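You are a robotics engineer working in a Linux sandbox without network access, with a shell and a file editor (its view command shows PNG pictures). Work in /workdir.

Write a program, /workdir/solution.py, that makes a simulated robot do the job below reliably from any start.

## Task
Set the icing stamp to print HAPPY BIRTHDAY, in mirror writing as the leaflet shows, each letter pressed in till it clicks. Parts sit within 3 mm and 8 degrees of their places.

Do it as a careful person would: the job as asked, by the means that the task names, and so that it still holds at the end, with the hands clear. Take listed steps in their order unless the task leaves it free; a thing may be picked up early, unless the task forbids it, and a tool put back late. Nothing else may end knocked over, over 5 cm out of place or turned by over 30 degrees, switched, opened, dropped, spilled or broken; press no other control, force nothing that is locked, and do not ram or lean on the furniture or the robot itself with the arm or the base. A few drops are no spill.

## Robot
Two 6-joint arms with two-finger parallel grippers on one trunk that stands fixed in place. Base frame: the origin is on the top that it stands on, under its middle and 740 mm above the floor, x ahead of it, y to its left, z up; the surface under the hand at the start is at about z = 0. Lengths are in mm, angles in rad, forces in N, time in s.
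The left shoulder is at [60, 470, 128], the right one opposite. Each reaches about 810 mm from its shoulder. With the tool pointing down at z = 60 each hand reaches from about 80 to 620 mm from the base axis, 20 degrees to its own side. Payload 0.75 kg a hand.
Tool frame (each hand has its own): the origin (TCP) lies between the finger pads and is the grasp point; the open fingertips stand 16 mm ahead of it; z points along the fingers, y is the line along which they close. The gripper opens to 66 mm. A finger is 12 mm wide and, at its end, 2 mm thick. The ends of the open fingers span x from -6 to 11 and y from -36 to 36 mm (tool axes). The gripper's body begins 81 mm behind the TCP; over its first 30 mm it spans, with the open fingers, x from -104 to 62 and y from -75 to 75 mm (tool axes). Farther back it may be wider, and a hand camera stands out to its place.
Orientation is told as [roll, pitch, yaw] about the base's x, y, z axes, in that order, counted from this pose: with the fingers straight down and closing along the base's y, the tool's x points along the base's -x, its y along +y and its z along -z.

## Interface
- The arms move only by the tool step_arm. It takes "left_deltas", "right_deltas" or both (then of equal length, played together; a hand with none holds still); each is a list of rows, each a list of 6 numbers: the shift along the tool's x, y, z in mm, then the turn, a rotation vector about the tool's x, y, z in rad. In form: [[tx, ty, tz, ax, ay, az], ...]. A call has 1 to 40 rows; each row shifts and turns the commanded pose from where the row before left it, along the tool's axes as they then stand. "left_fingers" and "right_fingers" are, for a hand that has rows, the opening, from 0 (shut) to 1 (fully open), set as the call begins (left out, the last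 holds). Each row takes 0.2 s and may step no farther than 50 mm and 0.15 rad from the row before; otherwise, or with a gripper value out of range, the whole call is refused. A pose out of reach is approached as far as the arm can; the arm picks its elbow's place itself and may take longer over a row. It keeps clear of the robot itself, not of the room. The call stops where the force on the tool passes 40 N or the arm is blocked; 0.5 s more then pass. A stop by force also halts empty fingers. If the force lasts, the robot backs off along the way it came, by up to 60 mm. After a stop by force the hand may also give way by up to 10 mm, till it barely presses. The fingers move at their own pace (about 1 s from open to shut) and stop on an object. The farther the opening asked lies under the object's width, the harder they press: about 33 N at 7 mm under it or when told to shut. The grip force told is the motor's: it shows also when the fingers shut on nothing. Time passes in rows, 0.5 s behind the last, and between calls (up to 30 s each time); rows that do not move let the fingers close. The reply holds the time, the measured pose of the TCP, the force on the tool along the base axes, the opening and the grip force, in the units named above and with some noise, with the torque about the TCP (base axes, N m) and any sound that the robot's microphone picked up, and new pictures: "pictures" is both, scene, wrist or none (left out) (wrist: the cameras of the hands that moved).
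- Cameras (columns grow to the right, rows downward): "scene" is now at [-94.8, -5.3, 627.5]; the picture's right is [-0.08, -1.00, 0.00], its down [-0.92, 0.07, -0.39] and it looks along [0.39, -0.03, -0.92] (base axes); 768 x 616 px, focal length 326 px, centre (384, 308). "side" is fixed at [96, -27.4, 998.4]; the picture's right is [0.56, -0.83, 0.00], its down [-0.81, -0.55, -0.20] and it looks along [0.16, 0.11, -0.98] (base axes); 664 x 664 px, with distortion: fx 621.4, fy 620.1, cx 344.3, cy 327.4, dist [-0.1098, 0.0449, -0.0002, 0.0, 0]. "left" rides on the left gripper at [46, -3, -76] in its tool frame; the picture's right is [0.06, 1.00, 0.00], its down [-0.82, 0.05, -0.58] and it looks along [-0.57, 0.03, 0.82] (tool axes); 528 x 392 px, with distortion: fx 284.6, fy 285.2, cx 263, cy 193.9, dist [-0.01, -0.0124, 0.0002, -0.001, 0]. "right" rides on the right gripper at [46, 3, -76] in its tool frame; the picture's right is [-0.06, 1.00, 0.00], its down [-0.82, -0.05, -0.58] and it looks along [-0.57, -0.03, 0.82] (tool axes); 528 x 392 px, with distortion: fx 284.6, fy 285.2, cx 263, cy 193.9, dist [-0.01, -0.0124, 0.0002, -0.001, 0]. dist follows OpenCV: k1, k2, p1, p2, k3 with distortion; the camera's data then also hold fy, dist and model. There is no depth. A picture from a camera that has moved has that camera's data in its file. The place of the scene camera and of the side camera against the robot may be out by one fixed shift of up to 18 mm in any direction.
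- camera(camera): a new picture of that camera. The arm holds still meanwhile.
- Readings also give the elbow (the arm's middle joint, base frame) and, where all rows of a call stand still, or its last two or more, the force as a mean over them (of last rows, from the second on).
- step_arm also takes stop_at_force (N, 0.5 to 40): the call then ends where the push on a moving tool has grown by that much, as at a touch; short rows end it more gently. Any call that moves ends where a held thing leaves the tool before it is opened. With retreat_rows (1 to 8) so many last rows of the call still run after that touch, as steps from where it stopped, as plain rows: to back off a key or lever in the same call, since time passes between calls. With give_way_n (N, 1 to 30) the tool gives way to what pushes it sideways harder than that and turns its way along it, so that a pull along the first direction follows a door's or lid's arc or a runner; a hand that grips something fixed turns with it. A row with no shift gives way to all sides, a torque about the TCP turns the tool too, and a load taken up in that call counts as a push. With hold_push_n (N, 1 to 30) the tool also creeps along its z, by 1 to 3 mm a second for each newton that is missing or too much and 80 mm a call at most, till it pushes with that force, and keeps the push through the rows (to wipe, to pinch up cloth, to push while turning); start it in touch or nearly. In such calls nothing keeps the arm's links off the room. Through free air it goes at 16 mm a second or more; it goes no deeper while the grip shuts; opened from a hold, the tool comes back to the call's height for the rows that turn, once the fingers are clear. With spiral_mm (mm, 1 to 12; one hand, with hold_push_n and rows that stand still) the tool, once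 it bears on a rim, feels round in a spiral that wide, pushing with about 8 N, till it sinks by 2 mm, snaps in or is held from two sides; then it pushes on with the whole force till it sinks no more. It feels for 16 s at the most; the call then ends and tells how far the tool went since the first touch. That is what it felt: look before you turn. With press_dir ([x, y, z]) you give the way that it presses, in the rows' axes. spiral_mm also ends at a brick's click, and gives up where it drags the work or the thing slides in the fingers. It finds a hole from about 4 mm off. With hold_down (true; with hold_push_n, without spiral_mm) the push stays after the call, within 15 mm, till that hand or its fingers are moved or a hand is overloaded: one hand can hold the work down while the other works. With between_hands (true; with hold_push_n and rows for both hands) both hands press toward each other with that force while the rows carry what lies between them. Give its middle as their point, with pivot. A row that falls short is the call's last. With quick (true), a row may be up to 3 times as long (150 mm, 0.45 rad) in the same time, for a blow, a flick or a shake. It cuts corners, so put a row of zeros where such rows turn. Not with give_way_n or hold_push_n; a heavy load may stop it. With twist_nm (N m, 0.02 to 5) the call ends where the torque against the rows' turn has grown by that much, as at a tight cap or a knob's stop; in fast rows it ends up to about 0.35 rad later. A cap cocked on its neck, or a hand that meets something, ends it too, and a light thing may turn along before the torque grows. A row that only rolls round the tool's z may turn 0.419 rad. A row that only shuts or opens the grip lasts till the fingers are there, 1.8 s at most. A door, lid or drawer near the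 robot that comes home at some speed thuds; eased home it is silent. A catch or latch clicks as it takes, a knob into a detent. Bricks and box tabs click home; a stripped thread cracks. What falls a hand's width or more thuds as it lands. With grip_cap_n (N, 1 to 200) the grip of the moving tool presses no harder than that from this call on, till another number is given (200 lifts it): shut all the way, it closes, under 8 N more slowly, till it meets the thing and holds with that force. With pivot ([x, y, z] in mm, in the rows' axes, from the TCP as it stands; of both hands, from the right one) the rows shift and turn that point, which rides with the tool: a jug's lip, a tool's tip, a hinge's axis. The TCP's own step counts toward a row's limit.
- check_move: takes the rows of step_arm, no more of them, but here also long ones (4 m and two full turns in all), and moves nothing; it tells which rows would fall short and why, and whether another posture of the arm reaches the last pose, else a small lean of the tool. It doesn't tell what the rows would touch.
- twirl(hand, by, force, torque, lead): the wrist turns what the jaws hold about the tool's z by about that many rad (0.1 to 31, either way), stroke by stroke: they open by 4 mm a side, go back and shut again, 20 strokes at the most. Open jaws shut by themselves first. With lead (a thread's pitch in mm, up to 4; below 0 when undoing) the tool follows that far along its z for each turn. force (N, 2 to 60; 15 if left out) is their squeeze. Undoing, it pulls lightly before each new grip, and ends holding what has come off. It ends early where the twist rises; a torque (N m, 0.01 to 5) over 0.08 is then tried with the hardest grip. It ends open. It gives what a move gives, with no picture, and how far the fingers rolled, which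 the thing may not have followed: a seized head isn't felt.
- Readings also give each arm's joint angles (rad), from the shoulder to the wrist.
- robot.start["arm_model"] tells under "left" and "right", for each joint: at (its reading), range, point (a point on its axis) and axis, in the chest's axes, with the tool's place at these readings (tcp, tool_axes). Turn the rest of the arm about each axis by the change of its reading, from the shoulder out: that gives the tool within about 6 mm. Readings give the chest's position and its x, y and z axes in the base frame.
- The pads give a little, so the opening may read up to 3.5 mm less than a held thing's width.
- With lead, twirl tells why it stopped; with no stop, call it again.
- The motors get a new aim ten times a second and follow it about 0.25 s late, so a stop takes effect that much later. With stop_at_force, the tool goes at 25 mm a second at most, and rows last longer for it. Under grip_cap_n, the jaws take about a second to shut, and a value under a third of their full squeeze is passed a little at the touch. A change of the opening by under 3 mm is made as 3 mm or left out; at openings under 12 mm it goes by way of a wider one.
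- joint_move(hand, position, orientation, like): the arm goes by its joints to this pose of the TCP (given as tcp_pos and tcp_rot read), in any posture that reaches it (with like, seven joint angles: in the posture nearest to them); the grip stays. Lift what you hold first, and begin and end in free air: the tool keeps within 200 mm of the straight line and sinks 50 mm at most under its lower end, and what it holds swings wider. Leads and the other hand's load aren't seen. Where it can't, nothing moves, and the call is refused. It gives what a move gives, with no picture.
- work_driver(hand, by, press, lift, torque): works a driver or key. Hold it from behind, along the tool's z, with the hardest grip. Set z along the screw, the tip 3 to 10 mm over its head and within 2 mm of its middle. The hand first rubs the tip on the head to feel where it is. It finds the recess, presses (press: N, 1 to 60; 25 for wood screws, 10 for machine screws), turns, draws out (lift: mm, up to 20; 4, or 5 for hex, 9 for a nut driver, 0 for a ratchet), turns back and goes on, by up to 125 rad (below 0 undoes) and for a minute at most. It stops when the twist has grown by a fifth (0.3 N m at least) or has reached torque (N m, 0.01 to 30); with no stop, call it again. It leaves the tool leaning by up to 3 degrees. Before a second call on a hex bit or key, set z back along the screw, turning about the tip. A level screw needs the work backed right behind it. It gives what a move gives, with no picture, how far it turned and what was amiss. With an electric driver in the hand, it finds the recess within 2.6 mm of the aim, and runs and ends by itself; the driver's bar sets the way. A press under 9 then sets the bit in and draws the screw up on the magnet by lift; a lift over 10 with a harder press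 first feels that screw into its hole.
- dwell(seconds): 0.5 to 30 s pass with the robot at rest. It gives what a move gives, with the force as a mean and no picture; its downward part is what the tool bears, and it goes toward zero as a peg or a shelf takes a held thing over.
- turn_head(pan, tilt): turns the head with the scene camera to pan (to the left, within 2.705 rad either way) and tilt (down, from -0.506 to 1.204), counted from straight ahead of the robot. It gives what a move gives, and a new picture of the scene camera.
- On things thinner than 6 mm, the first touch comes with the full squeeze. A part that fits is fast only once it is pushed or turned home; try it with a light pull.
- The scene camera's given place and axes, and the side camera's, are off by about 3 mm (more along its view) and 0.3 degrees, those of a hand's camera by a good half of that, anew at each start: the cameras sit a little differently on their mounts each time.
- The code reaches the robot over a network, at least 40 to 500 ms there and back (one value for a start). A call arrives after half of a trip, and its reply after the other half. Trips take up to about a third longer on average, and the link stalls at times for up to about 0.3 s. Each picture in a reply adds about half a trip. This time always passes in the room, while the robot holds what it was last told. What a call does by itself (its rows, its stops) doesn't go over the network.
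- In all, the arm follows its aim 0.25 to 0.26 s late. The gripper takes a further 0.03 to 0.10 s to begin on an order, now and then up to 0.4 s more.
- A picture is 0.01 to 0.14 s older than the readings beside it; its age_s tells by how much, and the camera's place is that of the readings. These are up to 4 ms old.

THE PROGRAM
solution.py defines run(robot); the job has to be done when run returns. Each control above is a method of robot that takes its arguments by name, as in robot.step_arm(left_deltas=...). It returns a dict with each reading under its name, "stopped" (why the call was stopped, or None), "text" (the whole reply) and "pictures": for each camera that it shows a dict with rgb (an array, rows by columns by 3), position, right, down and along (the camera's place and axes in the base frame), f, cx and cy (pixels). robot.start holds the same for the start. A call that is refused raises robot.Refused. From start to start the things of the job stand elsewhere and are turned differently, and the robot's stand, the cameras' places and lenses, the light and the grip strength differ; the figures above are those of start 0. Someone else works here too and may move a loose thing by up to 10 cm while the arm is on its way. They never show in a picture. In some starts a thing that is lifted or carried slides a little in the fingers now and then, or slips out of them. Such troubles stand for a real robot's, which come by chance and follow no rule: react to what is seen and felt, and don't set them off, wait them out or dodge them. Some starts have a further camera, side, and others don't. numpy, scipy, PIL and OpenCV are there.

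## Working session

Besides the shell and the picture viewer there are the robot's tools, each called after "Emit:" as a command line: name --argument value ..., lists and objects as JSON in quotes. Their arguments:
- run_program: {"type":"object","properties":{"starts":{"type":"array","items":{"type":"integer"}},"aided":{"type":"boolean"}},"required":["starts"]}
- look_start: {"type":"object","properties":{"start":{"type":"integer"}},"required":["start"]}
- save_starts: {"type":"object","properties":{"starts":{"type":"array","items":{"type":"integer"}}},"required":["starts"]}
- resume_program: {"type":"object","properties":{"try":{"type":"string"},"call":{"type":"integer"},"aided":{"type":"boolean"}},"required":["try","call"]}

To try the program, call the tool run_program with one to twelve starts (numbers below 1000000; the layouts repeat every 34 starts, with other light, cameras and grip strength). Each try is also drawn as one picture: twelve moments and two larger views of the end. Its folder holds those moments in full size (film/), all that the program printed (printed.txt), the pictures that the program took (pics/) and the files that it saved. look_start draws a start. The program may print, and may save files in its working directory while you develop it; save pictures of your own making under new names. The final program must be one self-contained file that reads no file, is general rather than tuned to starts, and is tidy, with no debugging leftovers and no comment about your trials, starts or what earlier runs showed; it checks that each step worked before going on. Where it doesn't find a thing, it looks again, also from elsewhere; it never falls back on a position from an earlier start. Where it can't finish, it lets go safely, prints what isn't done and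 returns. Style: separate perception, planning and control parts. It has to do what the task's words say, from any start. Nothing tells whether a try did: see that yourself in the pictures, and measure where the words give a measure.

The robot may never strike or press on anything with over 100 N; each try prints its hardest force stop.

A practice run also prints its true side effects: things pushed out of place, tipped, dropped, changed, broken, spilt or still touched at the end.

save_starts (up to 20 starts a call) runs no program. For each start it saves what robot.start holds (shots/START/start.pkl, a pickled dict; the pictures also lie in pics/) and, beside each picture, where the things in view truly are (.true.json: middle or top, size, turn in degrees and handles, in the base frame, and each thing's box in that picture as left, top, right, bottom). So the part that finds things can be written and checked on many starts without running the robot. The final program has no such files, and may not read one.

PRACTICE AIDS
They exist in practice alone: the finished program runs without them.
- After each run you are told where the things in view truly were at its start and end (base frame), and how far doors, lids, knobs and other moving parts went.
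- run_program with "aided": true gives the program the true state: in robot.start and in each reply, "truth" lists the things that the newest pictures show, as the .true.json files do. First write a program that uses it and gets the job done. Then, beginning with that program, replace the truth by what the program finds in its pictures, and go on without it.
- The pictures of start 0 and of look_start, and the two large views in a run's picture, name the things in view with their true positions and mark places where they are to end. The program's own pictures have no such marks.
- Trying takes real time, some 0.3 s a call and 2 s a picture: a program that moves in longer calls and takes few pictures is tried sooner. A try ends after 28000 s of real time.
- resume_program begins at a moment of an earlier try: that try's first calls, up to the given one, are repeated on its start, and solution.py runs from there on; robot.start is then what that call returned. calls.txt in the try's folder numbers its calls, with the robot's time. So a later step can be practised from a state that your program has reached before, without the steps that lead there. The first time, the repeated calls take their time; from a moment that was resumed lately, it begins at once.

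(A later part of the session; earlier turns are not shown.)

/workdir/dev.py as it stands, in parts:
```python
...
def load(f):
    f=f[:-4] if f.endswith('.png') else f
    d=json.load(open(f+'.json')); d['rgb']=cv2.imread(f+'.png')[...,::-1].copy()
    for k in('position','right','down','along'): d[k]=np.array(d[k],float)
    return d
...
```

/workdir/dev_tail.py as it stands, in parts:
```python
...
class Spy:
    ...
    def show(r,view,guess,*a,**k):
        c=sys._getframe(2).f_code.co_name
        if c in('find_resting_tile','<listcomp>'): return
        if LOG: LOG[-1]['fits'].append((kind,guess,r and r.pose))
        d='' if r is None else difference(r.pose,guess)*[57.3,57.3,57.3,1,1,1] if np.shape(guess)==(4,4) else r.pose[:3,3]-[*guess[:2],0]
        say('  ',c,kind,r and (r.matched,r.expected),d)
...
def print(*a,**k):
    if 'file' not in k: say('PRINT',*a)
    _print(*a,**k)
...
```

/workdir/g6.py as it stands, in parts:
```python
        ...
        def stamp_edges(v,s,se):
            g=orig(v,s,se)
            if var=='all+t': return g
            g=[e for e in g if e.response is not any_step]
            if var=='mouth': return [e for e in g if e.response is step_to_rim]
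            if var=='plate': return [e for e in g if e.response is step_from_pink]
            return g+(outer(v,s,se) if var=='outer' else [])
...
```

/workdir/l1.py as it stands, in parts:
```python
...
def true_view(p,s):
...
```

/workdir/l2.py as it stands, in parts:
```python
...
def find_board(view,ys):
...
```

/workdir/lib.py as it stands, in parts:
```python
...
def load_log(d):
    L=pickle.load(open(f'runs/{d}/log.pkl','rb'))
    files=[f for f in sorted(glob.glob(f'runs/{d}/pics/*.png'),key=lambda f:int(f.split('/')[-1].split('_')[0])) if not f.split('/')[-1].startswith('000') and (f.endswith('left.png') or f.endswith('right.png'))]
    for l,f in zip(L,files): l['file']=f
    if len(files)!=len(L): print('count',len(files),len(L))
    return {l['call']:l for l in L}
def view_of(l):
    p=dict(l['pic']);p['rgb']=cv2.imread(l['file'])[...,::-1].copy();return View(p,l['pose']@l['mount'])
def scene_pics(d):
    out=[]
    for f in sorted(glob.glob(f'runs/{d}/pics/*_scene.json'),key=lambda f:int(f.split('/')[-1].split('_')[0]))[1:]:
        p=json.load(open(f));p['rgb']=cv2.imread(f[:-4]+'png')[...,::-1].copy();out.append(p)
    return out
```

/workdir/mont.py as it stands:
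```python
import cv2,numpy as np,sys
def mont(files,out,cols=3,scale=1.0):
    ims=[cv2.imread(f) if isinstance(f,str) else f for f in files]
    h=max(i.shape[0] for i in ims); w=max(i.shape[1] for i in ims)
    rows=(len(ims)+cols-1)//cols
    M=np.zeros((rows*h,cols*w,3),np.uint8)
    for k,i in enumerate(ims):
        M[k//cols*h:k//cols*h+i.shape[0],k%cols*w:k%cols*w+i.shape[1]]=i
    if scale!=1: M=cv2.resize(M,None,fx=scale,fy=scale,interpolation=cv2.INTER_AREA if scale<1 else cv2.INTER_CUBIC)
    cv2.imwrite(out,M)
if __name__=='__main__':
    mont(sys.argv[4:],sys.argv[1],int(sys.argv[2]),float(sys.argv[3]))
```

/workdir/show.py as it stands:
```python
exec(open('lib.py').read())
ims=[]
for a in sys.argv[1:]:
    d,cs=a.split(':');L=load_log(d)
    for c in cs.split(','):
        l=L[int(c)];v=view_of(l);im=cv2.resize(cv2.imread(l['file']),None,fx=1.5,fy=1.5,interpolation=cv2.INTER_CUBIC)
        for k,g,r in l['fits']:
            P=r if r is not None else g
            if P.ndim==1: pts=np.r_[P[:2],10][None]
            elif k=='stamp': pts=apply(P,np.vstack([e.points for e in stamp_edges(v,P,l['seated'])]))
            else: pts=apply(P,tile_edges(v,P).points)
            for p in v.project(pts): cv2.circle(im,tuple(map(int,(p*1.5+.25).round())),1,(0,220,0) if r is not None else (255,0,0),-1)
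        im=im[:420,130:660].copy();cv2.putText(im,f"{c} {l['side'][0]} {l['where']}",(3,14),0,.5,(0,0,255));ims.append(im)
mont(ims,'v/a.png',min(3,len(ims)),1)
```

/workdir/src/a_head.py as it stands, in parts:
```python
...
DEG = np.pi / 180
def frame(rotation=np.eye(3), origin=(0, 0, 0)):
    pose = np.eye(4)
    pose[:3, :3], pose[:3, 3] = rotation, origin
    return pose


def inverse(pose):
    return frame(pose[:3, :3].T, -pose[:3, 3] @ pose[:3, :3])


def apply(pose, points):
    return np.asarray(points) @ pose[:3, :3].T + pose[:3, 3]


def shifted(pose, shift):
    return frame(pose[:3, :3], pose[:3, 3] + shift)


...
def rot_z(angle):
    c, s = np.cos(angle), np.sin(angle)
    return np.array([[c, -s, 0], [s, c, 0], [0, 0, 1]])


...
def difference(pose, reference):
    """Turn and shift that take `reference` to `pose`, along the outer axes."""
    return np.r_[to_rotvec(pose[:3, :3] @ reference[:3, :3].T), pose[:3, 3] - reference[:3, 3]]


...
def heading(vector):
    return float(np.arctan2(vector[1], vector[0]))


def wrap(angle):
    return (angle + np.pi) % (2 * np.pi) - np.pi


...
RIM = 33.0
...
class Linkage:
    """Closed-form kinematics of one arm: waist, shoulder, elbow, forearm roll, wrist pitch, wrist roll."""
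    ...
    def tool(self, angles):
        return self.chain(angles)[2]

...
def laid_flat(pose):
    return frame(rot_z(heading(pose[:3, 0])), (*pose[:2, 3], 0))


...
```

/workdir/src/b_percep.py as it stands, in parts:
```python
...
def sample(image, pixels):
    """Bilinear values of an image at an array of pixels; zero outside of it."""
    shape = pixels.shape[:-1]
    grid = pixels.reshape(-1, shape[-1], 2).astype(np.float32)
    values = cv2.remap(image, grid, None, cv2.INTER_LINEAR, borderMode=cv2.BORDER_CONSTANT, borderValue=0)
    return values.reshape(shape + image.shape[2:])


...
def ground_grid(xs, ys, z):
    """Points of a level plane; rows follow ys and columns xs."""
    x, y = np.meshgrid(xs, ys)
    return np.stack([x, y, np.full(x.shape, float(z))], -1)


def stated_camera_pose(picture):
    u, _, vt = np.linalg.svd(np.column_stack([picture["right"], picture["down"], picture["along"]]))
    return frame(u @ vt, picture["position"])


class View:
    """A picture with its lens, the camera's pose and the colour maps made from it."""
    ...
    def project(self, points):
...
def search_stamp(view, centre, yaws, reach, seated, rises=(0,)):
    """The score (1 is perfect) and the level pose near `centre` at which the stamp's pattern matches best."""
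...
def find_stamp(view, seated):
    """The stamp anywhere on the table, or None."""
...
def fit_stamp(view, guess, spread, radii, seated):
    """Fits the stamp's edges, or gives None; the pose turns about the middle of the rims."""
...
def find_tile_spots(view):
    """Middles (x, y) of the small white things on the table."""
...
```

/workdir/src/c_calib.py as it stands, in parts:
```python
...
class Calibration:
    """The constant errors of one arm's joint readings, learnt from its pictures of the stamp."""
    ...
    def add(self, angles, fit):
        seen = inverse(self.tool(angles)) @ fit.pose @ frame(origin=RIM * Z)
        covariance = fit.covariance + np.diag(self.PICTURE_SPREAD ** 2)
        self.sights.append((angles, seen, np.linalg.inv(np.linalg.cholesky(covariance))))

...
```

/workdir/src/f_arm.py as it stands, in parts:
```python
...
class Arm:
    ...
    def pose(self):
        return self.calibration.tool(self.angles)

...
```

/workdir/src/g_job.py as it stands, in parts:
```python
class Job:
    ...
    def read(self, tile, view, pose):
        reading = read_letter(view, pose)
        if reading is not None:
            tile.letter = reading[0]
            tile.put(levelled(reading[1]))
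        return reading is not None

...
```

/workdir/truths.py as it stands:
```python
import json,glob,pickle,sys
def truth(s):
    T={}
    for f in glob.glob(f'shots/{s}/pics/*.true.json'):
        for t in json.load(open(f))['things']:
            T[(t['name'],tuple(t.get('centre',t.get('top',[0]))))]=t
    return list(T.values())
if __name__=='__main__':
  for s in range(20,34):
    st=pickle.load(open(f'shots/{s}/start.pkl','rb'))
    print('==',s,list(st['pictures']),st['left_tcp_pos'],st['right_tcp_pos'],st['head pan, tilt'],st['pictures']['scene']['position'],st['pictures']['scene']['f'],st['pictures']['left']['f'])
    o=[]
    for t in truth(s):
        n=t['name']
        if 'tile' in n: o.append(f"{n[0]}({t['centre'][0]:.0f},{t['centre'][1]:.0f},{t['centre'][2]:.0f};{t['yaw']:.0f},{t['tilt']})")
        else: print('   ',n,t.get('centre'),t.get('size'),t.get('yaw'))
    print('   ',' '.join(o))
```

View /workdir/v/a.png

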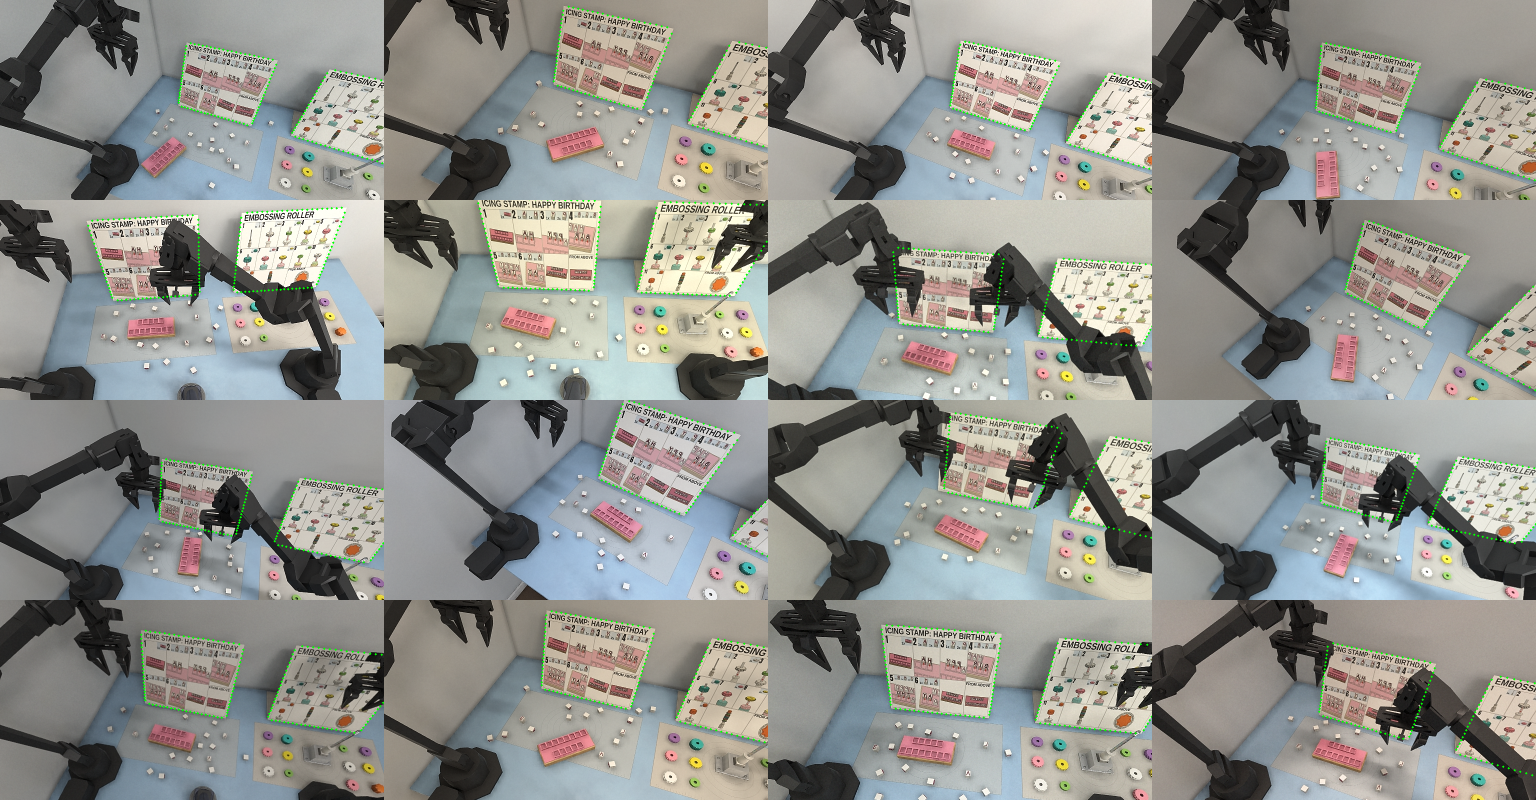

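```bash
cd /workdir && python - <<'EOF'
s=open('/workdir/show.py').read()
s=s.replace("elif k=='stamp': pts=apply(P,np.vstack([e.points for e in stamp_edges(v,P,l['seated'])]))","elif k=='stamp': pts=apply(P,np.vstack([np.zeros((1,3))]+[e.points for e in stamp_edges(v,P,l['seated'])]))")
open('/workdir/show.py','w').write(s)
EOF
grep -n "^\[4[78][0-9]\]\|^\[49[0-9]\]" runs/012_start9/trace.txt | cut -c1-200 | head -30; rm -f v/a.png; python show.py 012_start9:480,482,485
```

```text
314:[470]    overview stamp (268, 281) [ 0.2 -0.1 -0.2  0.1 -0.1  0.6]
315:[470] spots 14 [[582.0, -97.0], [546.0, -52.0], [526.0, 479.0], [-24.0, 37.0]] [(556.0, np.float64(-494.0), np.float64(-308.0)), (556.0, np.float64(-264.0), np.float64(-198.0)), (554.0, np.float64
316:[473]    inspect rest None 
317:[475]    inspect rest None 
318:[475] PRINT Trying again: no tile is to be made out at [-24.  37.].
319:[477]    overview stamp (271, 281) [ 0.1 -0.1  0.1  0.  -0.1  0.6]
320:[477] spots 13 [[582.0, -97.0], [546.0, -52.0], [526.0, 479.0]] [(556.0, np.float64(-494.0), np.float64(-308.0)), (556.0, np.float64(-264.0), np.float64(-198.0)), (554.0, np.float64(-4.0), np.floa
321:[480]    inspect rest (26, 35) [0.9 1.8 8.5]
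322:[480]    evidence [ -7.9 -12.2 -13.8  -8.2]
323:[482]    inspect tile (45, 49) [ 1.6 -1.2  1.1 -0.2 -1.4  2.9]
324:[482]    evidence [ -1.7  -7.6 -41.4 -16. ]
325:[482] move [546.2 -51.3] None ('left', 19.8, 's', array([352.,  36.]))
326:[485]    take tile None 
327:[485] PRINT Trying again: a tile is not where it was.
328:[487]    overview stamp (268, 281) [ 0.2 -0.1 -0.  -6.8 -3.  14.1]
329:[487] spots 13 [[582.0, -97.0], [546.0, -51.0], [526.0, 479.0]] [(556.0, np.float64(-494.0), np.float64(-308.0)), (556.0, np.float64(-264.0), np.float64(-198.0)), (554.0, np.float64(-4.0), np.floa
330:[490]    inspect rest (25, 35) [0.  0.2 9. ]
331:[490]    evidence [ -8.1 -14.2 -12.7  -7.7]
332:[492]    inspect tile (46, 49) [ 1.1 -0.6 -0.7 -0.2 -0.6  2.4]
333:[492]    evidence [ -2.2  -8.  -40.8 -15.9]
334:[492] move [546.1 -51.7] None ('left', 20.0, 's', array([352.,  36.]))
335:[495]    take tile None 
336:[495] PRINT Trying again: a tile is not where it was.
337:[497]    overview stamp (269, 281) [ 0.2 -0.1  0.   0.2 -0.   0.5]
338:[497] spots 13 [[582.0, -97.0], [546.0, -52.0], [526.0, 479.0]] [(556.0, np.float64(-494.0), np.float64(-308.0)), (556.0, np.float64(-264.0), np.float64(-198.0)), (554.0, np.float64(-4.0), np.floaTraceback (most recent call last):
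  File "/workdir/show.py", line 12, in <module>
    for p in v.project(pts): cv2.circle(im,tuple(map(int,(p*1.5+.25).round())),1,(0,220,0) if r is not None else (255,0,0),-1)
                             ~~~~~~~~~~^^^^^^^^^^^^^^^^^^^^^^^^^^^^^^^^^^^^^^^^^^^^^^^^^^^^^^^^^^^^^^^^^^^^^^^^^^^^^^^^^^^^^^^
cv2.error: OpenCV(4.12.0) :-1: error: (-5:Bad argument) in function 'circle'
> Overload resolution failed:
>  - Can't parse 'center'. Sequence item with index 1 has a wrong type
>  - Can't parse 'center'. Sequence item with index 1 has a wrong type
```

View /workdir/v/a.png

```text
The path /workdir/v/a.png does not exist. Please provide a valid path.
```

```bash
cd /workdir && sed -i 's/(p\*1.5+.25).round()/(p*1.5+.25).clip(-9,9999).round()/' show.py && rm -f v/a.png; python show.py 012_start9:480,482,485
```

```text
(no output)
```

View /workdir/v/a.png

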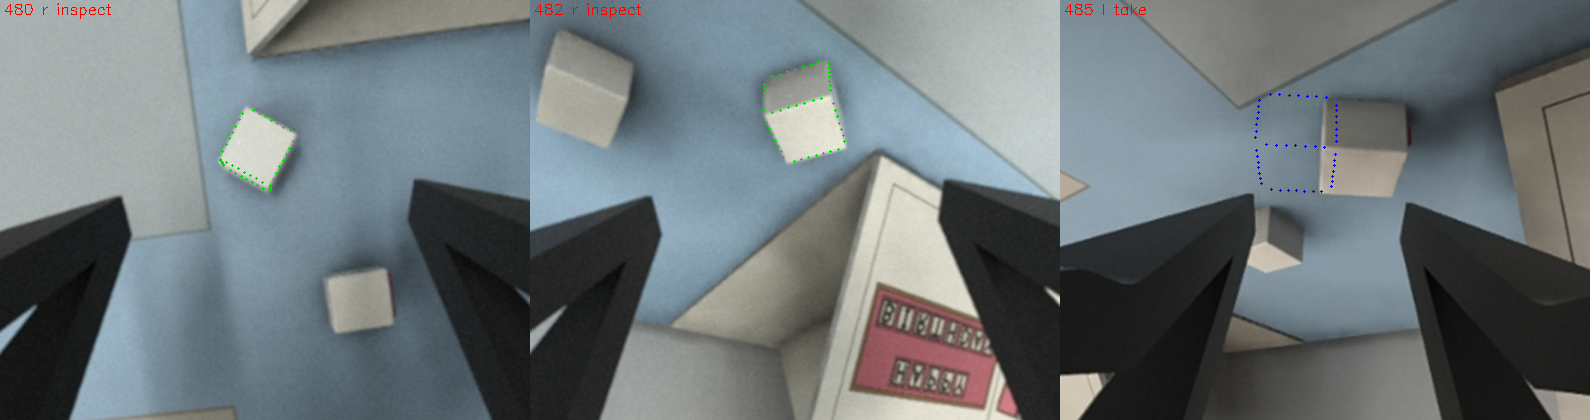

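```bash
cd /workdir && cat > m1.py <<'EOF'
exec(open('lib.py').read())
from truths import truth
for d in sys.argv[1:]:
    s=int(d.split('start')[1]);L=pickle.load(open(f'runs/{d}/log.pkl','rb'))
    T=np.array([t['centre'] for t in truth(s) if 'tile' in t['name']],float);out={'left':[],'right':[]};seen=set()
    for l in L:
        if l['where'] in('inspect','take') and l['fits'] and l['fits'][0][2] is not None:
            P=l['fits'][0][2];k=np.linalg.norm(T[:,:2]-P[:2,3],axis=1);i=k.argmin()
            if k[i]<20 and abs(P[2,2]<.8)==(T[i,2]<9) and (i,l['where'],l['side']) not in seen:
                seen.add((i,l['where'],l['side']));e=P[:3,3]-T[i];out[l['side']].append((l['where'][0],T[i,:2],e))
    for h in out:
        if out[h]:
            E=np.array([o[2] for o in out[h]]);n=np.linalg.norm(E[:,:2],axis=1)
            print(d,h,len(E),'mean',E.mean(0).round(1),'sd',E.std(0).round(1),'worst',[(out[h][i][0],*out[h][i][1].astype(int).tolist(),E[i].round().astype(int).tolist()) for i in np.argsort(-n)[:3]])
EOF
python m1.py 011_start10 011_start13 012_start{0,3,19,29,4,22,9,15}; grep -h calibrated runs/012_start*/trace.txt
```

```text
011_start10 left 26 mean [7.1 1.7 1.1] sd [1.  1.2 1.1] worst [('t', 252, 298, [9, 2, 1]), ('t', 173, 223, [9, 2, 1]), ('t', 355, 302, [9, 0, 1])]
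011_start13 left 23 mean [-2.2 -3.6  0.8] sd [1.5 1.1 1.2] worst [('t', 486, -134, [-6, -1, 4]), ('i', 480, -43, [-3, -5, 1]), ('i', 226, -108, [-3, -5, 1])]
011_start13 right 3 mean [-3.3 -1.3  1.9] sd [1.2 0.5 0.7] worst [('t', 384, -167, [-4, -2, 1]), ('i', 384, -167, [-4, -1, 2]), ('i', 486, -134, [-2, -1, 2])]
012_start0 left 24 mean [-4.3  1.2  0.4] sd [0.8 0.8 1.2] worst [('i', 227, 0, [-5, 2, -1]), ('i', 301, -135, [-5, 1, 0]), ('i', 441, -31, [-5, 1, 1])]
012_start0 right 2 mean [-2.   1.5 -0.6] sd [0.  0.  1.4] worst [('t', 401, -169, [-2, 1, -2]), ('i', 401, -169, [-2, 1, 1])]
012_start3 left 26 mean [7.  0.2 0.8] sd [0.9 1.  0.7] worst [('t', 247, 501, [9, 1, 0]), ('i', 247, 501, [8, 0, 0]), ('t', 347, 39, [8, -1, 2])]
012_start19 left 27 mean [2.2 0.6 0.6] sd [0.9 0.8 1.1] worst [('t', 330, 237, [4, 1, -1]), ('t', 314, 96, [4, -1, -1]), ('i', 314, 96, [3, 1, 1])]
012_start19 right 1 mean [ 1.5 -0.2  1.5] sd [0. 0. 0.] worst [('i', 491, -102, [1, 0, 1])]
012_start29 left 27 mean [3.  3.6 0.8] sd [2.  1.6 0.9] worst [('t', 433, -148, [7, 3, 1]), ('t', 396, 32, [4, 6, 2]), ('i', 396, 32, [4, 6, 3])]
012_start29 right 1 mean [-0.3 -3.5 -0.1] sd [0. 0. 0.] worst [('i', 433, -148, [0, -4, 0])]
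012_start4 left 24 mean [-4.6 -1.3  0.6] sd [0.7 0.9 0.8] worst [('i', 162, 63, [-6, -2, 0]), ('t', 316, -54, [-6, -1, 1]), ('t', 411, -36, [-5, -3, 1])]
012_start22 left 19 mean [-5.7 -3.3  0.5] sd [1.1 1.7 0.9] worst [('i', 393, -8, [-8, -5, 1]), ('t', 393, -8, [-8, -5, 1]), ('i', 392, 249, [-5, -6, 0])]
012_start9 left 22 mean [8.1 6.3 1.3] sd [2.8 1.4 0.8] worst [('t', 480, -21, [14, 8, 1]), ('i', 480, -21, [12, 8, 1]), ('i', 253, 4, [12, 4, 1])]
012_start9 right 3 mean [ 3.1 -6.9  2. ] sd [0.7 0.5 0.7] worst [('i', 542, -44, [4, -8, 1]), ('t', 572, -102, [3, -6, 3]), ('i', 572, -102, [2, -7, 2])]
012_start15 left 24 mean [3.  3.5 0.7] sd [1.  1.3 1.1] worst [('t', 457, 123, [6, 3, 0]), ('t', 422, 449, [4, 5, -1]), ('t', 357, 107, [5, 4, 0])]
[24] calibrated left 10 [-1.1 -0.2  0.1  2.9  0.7  3.3]
[37] calibrated right 6 [ 0.8 -0.2  0.9 -0.4 -2.   6.7]
[25] calibrated left 10 [-0.7  0.2 -0.1  3.2 -0.4  0.9]
[39] calibrated right 6 [-0.8 -0.1 -0.8  2.3  0.5 -0.7]
[24] calibrated left 10 [ 0.1 -0.1  0.1  0.  -0.7  1.6]
[37] calibrated right 6 [ 0.2  0.4 -0.7 -0.7 -0.2 -7. ]
[24] calibrated left 10 [ 0.5 -0.4  0.  -3.   1.2  0.7]
[37] calibrated right 6 [ 0.  -0.7  1.1  1.4 -0.9 -3.9]
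[25] calibrated left 10 [ 0.5  0.  -0.3  0.4  0.6  3.4]
[39] calibrated right 6 [-1.4 -0.2  0.   2.5  0.9  0.8]
[24] calibrated left 10 [-0.7  0.  -0.   1.4 -2.5 -1.7]
[38] calibrated right 6 [ 0.1  0.4 -0.2 -0.4 -2.3  1.7]
[24] calibrated left 10 [ 0.  -0.3  0.  -0.4  1.1 -0.5]
[38] calibrated right 6 [ 1.1  0.3  0.  -2.9  0.4 -3.3]
[25] calibrated left 10 [ 0.4  0.2 -0.5  1.3 -0.5 -4.1]
[39] calibrated right 5 [-7.9  2.5 -5.7  3.5  4.7 -7.5]
[63] calibrated left 10 [ 0.5 -0.1 -0.3  1.3 -0.6 -4. ]
[76] calibrated right 6 [-1.3 -0.2 -0.4  1.2  1.3 -5.9]
```

```bash
cd /workdir && cat > m2.py <<'EOF'
exec(open('l2.py').read().split("if __name__")[0])
from truths import truth
import os
def prep(d):
    L=load_log(d);cal=[l for l in L.values() if l['where']=='calibrate'][-16:];S={'left':[],'right':[]}
    for l in cal:
        if l['fits'] and l['fits'][0][2] is not None:
            v=view_of(l)
            if l is cal[0] or l is cal[10]:
                nxt=cal[1] if l is cal[0] else cal[11];l=dict(l,mount=nxt['mount']);v=view_of(l)
            f=fit_stamp(v,l['fits'][0][2],[0.08]*3+[10]*3,(3,2,1.5),[])
            if f is None: continue
            S[l['side']].append((l['angles'],inverse(l['pose'])@f.pose@frame(origin=RIM*Z),f.covariance))
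    p=scene_pics(d)[2 if d=='012_start9' else 0];v=View(p,stated_camera_pose(p));b=find_board(v,(40,300))[2];v.pose=shifted(v.pose,-b.pose[2,3]*Z)
    g=find_stamp(v,[]);g=laid_flat(g) if abs(g[2,3])<1 else search_stamp(v,g[:2,3],heading(g[:3,0])+np.arange(-3,3.1)*DEG,25,[])[1]
    f=fit_stamp(v,g,[0.004,0.004,0.02,5,5,1.5],(2,1.5,1.5),[])
    s=int(d.split('start')[1]);T=np.array([t['centre'] for t in truth(s) if 'tile' in t['name']],float);obs=[];seen=set()
    for l in L.values():
        if l['where'] in('inspect','take') and l['fits'] and l['fits'][0][2] is not None and l['call']>cal[-1]['call']:
            P=l['fits'][0][2];k=np.linalg.norm(T[:,:2]-P[:2,3],axis=1);i=k.argmin()
            if k[i]<20 and abs(P[2,2]<.8)==(T[i,2]<9) and (i,l['where'],l['side']) not in seen:
                seen.add((i,l['where'],l['side']));obs.append((l['side'],l['angles'],apply(inverse(l['pose']),P[:3,3]),T[i]))
    t=[t for t in truth(s) if t['name']=='icing stamp'][0]
    return S,f.pose,obs,t,np.array(find_tile_spots(v)),T
R=['011_start10','011_start13']+[f'012_start{s}' for s in (0,3,19,29,4,22,9,15)]
if not os.path.exists('m2.pkl'): pickle.dump({d:prep(d) for d in R},open('m2.pkl','wb'))
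D=pickle.load(open('m2.pkl','rb'));K={h:Linkage(h) for h in('left','right')}
def solve(S,stamp,spread,PS,JS):
    W={h:[np.linalg.inv(np.linalg.cholesky(c+np.diag(PS**2))) for _,_,c in S[h]] for h in S}
    placed=lambda c:frame(rot_z(c[2])@stamp[:3,:3],stamp[:3,3]+[*c[:2],0])
    def r(u):
        rims=placed(u[12:])@frame(origin=RIM*Z)
        return np.concatenate([w@difference(K[h].tool(a+u[6*i:6*i+6])@seen,rims) for i,h in enumerate(S) for (a,seen,_),w in zip(S[h],W[h])]+[u[:12]/np.tile(JS,2),u[12:]/spread])
    u=least_squares(r,np.zeros(15),loss='soft_l1',f_scale=2,x_scale=[.01]*12+[3,3,.01]).x
    return {'left':u[:6],'right':u[6:12]},placed(u[12:])
if __name__=='__main__':
  for name,PS,JS in(('base',Calibration.PICTURE_SPREAD,np.full(6,3*DEG)),('tight',Calibration.PICTURE_SPREAD,np.array([.7,.4,.6,2.5,1.5,4])*DEG),('tight2',np.array([.7*DEG,.7*DEG,.4*DEG,1,1,1]),np.array([.7,.4,.6,2.5,1.5,4])*DEG)):
    print(name);allE={'left':[],'right':[]}
    for d in R:
        S,sc,obs,t,spots,T=D[d];off,st=solve(S,laid_flat(sc),np.array([9,9,.4*DEG]),PS,JS)
        E={h:np.array([apply(K[h].tool(a+off[h]),p)-T for s,a,p,T in obs if s==h]).reshape(-1,3) for h in S}
        for h in E: allE[h].append(E[h])
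        sp=spots+(st-sc)[:2,3];dd=sp[None]-T[:,None,:2];j=np.linalg.norm(dd,axis=2).argmin(1);es=dd[np.arange(len(T)),j];es=es[np.linalg.norm(es,axis=1)<20]
        if name!='tight2': print(d[4:],'stamp',(st[:2,3]-t['centre'][:2]).round(),'scene z',sc[2,3].round(1),'yaw',round(wrap(heading(sc[:3,0])-heading(st[:3,0]))/DEG,1),'L',E['left'].mean(0).round(1),E['left'].std(0).round(1),'R',E['right'].round().astype(int).tolist(),'spots',es.mean(0).round(),es.std(0).round(1))
    print({h:np.sqrt((np.vstack(allE[h])**2).mean(0)) for h in allE})
EOF
python m2.py
```

```text
base
start10 stamp [ 5. -0.] scene z -0.2 yaw 0.3 L [4.7 0.1 0.2] [1.9 1.8 1. ] R [] spots [ 6. -0.] [1.  1.1]
start13 stamp [ 2. -1.] scene z -1.9 yaw -0.1 L [ 0.  -0.4  0.4] [1.2 1.5 1.1] R [[-2, -1, 1], [-2, -1, 0], [1, -1, 1]] spots [ 1. -2.] [1.  0.9]
start0 stamp [-2.  3.] scene z -0.5 yaw -0.4 L [-1.5  2.8 -0.2] [0.8 0.7 1.3] R [[0, 2, 0], [0, 2, -2]] spots [0. 2.] [1.9 0.7]
start3 stamp [8. 0.] scene z 0.2 yaw -0.1 L [7.9 0.6 0.1] [0.8 0.9 0.6] R [] spots [9. 1.] [0.5 0.9]
start19 stamp [2. 0.] scene z 0.4 yaw 0.0 L [2.3 0.3 0.1] [0.9 0.8 1.1] R [[2, 0, 1]] spots [5. 0.] [2.3 0.8]
start29 stamp [1. 1.] scene z -1.2 yaw 0.3 L [ 0.7  1.6 -0. ] [1.  1.  0.9] R [[-2, -3, -1]] spots [3. 1.] [2.2 1. ]
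start4 stamp [-4. -1.] scene z -0.6 yaw -0.4 L [-3.7 -0.5 -0.2] [0.6 0.9 0.8] R [] spots [-1. -1.] [1.8 0.8]
start22 stamp [-1. -0.] scene z -0.9 yaw -0.7 L [-1.8 -0.6 -0.1] [1.1 1.1 0.8] R [] spots [-1. -0.] [0.6 0.9]
start9 stamp [-77.  -6.] scene z -0.8 yaw 0.9 L [ 3.7 -0.2  0.2] [1.4 1.1 0.9] R [[1, -5, 1], [0, -4, 1], [0, -4, 3]] spots [4. 1.] [1.1 0.8]
start15 stamp [1. 2.] scene z -0.3 yaw 0.3 L [1.4 1.6 0.1] [1.2 1.2 1. ] R [] spots [3. 2.] [0.9 0.8]
{'left': array([3.78, 1.66, 0.98]), 'right': array([1.18, 2.6 , 1.47])}
tight
start10 stamp [ 5. -0.] scene z -0.2 yaw 0.2 L [4.7 0.1 0.2] [1.9 1.7 1. ] R [] spots [ 6. -0.] [1.  1.1]
start13 stamp [ 2. -1.] scene z -1.9 yaw -0.2 L [ 0.2 -0.2  0.4] [1.3 1.6 1. ] R [[-1, -1, 1], [-1, -1, 0], [1, -2, 1]] spots [ 2. -1.] [1.  0.9]
start0 stamp [-2.  3.] scene z -0.5 yaw -0.4 L [-1.2  3.  -0.2] [0.9 0.7 1.3] R [[0, 2, 0], [0, 2, -2]] spots [1. 2.] [1.9 0.7]
start3 stamp [8. 0.] scene z 0.2 yaw -0.1 L [7.9 0.6 0.2] [0.8 0.9 0.6] R [] spots [9. 1.] [0.5 0.9]
start19 stamp [2. 0.] scene z 0.4 yaw 0.1 L [ 2.  -0.1  0.1] [0.8 0.9 1.1] R [[1, 0, 1]] spots [ 4. -0.] [2.3 0.8]
start29 stamp [1. 1.] scene z -1.2 yaw 0.3 L [0.7 1.7 0. ] [1.  1.  0.9] R [[-2, -3, -1]] spots [3. 1.] [2.2 1. ]
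start4 stamp [-4. -1.] scene z -0.6 yaw -0.4 L [-3.9 -0.6 -0.2] [0.6 0.9 0.8] R [] spots [-1. -1.] [1.8 0.8]
start22 stamp [-1.  0.] scene z -0.9 yaw -0.8 L [-1.5 -0.4 -0.1] [1.2 1.2 0.8] R [] spots [-0. -0.] [0.6 0.9]
start9 stamp [-77.  -6.] scene z -0.8 yaw 0.8 L [3.8 0.  0.3] [1.2 1.1 0.9] R [[1, -5, 1], [0, -4, 1], [0, -4, 3]] spots [4. 1.] [1.1 0.8]
start15 stamp [2. 2.] scene z -0.3 yaw 0.2 L [1.9 2.1 0.3] [1.  1.2 1. ] R [] spots [3. 3.] [0.9 0.8]
{'left': array([3.78, 1.75, 0.98]), 'right': array([1.08, 2.61, 1.46])}
tight2
{'left': array([3.77, 1.75, 1.01]), 'right': array([1.27, 2.44, 1.46])}
```

```bash
cd /workdir && cat > l3.py <<'EOF'
from l1 import *
ims=[]
for d in ('012_start15','012_start9','012_start0','012_start3','012_start19','012_start22','011_start10','012_start4'):
    s=int(d.split('start')[1]);v=true_view(scene_pics(d)[0],s)[0]
    xs,ys=np.arange(860,-160,-2.5),np.arange(760,-400,-2.5)
    im=sample(v.rgb,v.project(ground_grid(xs,ys,0).transpose(1,0,2)))[...,::-1].astype(np.uint8).copy();cv2.putText(im,str(s),(5,20),0,.6,(0,0,255),2)
    for y in(600,650,700): im[::6,int((760-y)/2.5)]=(0,255,0)
    for x in(600,700,800,0): im[int((860-x)/2.5),::6]=(0,255,0)
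    ims.append(im)
mont(ims,'v/a.png',4)
EOF
rm -f v/a.png; python l3.py
```

```text
(no output)
```

View /workdir/v/a.png

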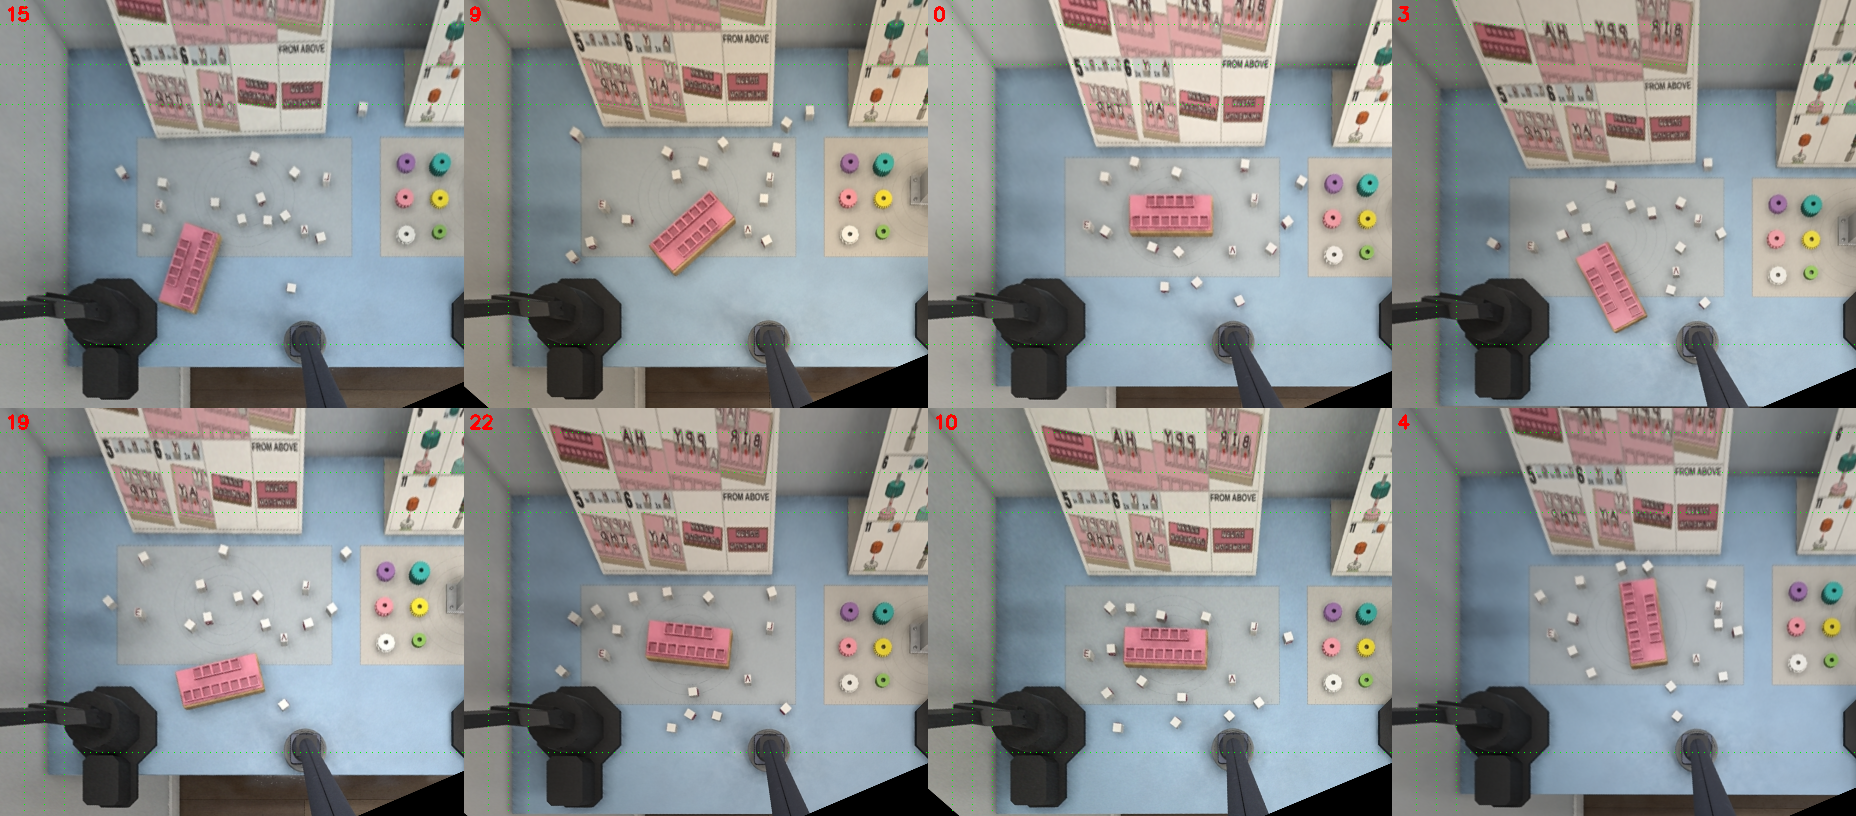

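```bash
cd /workdir && python - <<'EOF'
import glob,re,numpy as np
np.set_printoptions(suppress=True,precision=1,linewidth=200)
for f in sorted(glob.glob('runs/01[012]*/trace.txt')):
    t=open(f).read()
    H=np.array([[float(x) for x in m.split()] for m in re.findall(r'hold \[(.*?)\]',t)])
    C=np.array([[float(x) for x in m.split()] for m in re.findall(r'carry tile \(.*?\) \[(.*?)\]',t)])
    print(f,len(H),abs(H).max(0),len(C),abs(C).max(0),t.count('carry tile None'),sorted(set(re.sub(r'[\d.\[\] -]+',' ',x)[:60] for x in re.findall('PRINT Trying again: (.*)',t))))
EOF
```

```text
runs/011_start10/trace.txt 28 [0.8 2.  1.3 2.  0.4 2.3] 13 [1.1 1.9 1.  2.5 3.1 1.1] 0 []
runs/011_start13/trace.txt 34 [1.6 1.9 1.2 2.2 0.6 1.7] 13 [1.1 1.7 2.8 4.5 4.1 1. ] 0 []
runs/012_start0/trace.txt 28 [1.1 2.  1.1 1.5 0.5 2.7] 13 [0.6 1.  3.5 4.4 4.8 1.5] 0 ['no tile is to be made out at ']
runs/012_start15/trace.txt 10 [0.9 3.2 1.  3.5 0.4 2.4] 12 [1.6 0.8 2.8 3.8 3.2 1.4] 0 ['a tile is not where it was ', 'no tile is to be made out at ', 'the left arm was stopped: stopped in row (left hand): the fo', 'the stamp is not where it was ']
runs/012_start19/trace.txt 26 [1.6 1.8 0.8 2.  0.5 2.8] 13 [1.6 1.9 2.5 4.9 2.7 1.2] 0 ['a tile is not where it was ']
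runs/012_start22/trace.txt 47 [1.1 2.1 0.8 1.8 0.3 1.4] 9 [0.9 1.6 3.8 3.9 5.  1.7] 3 ['a tile is not where it was ', 'no tile is to be made out at ', 'the stamp is not where it was ']
runs/012_start29/trace.txt 27 [0.9 1.8 0.8 2.5 0.3 2.8] 12 [1.5 0.8 1.4 2.6 2.9 1.1] 1 ['no tile is to be made out at ', 'the stamp is not where it was ']
runs/012_start3/trace.txt 26 [0.7 4.4 0.8 3.  0.4 2.5] 13 [0.4 0.7 2.2 3.  4.1 1. ] 0 ['no tile is to be made out at ', 'the stamp is not where it was ']
runs/012_start4/trace.txt 54 [2.1 2.  1.1 1.5 0.6 3. ] 10 [0.7 1.6 1.5 3.7 4.  0.9] 1 ['the stamp is not where it was ']
runs/012_start9/trace.txt 26 [1.4 4.7 1.6 3.6 0.6 2.3] 12 [2.2 0.9 2.6 4.1 3.5 2.5] 0 ['a tile is not where it was ', 'no tile is to be made out at ', 'the stamp has been moved ']
```

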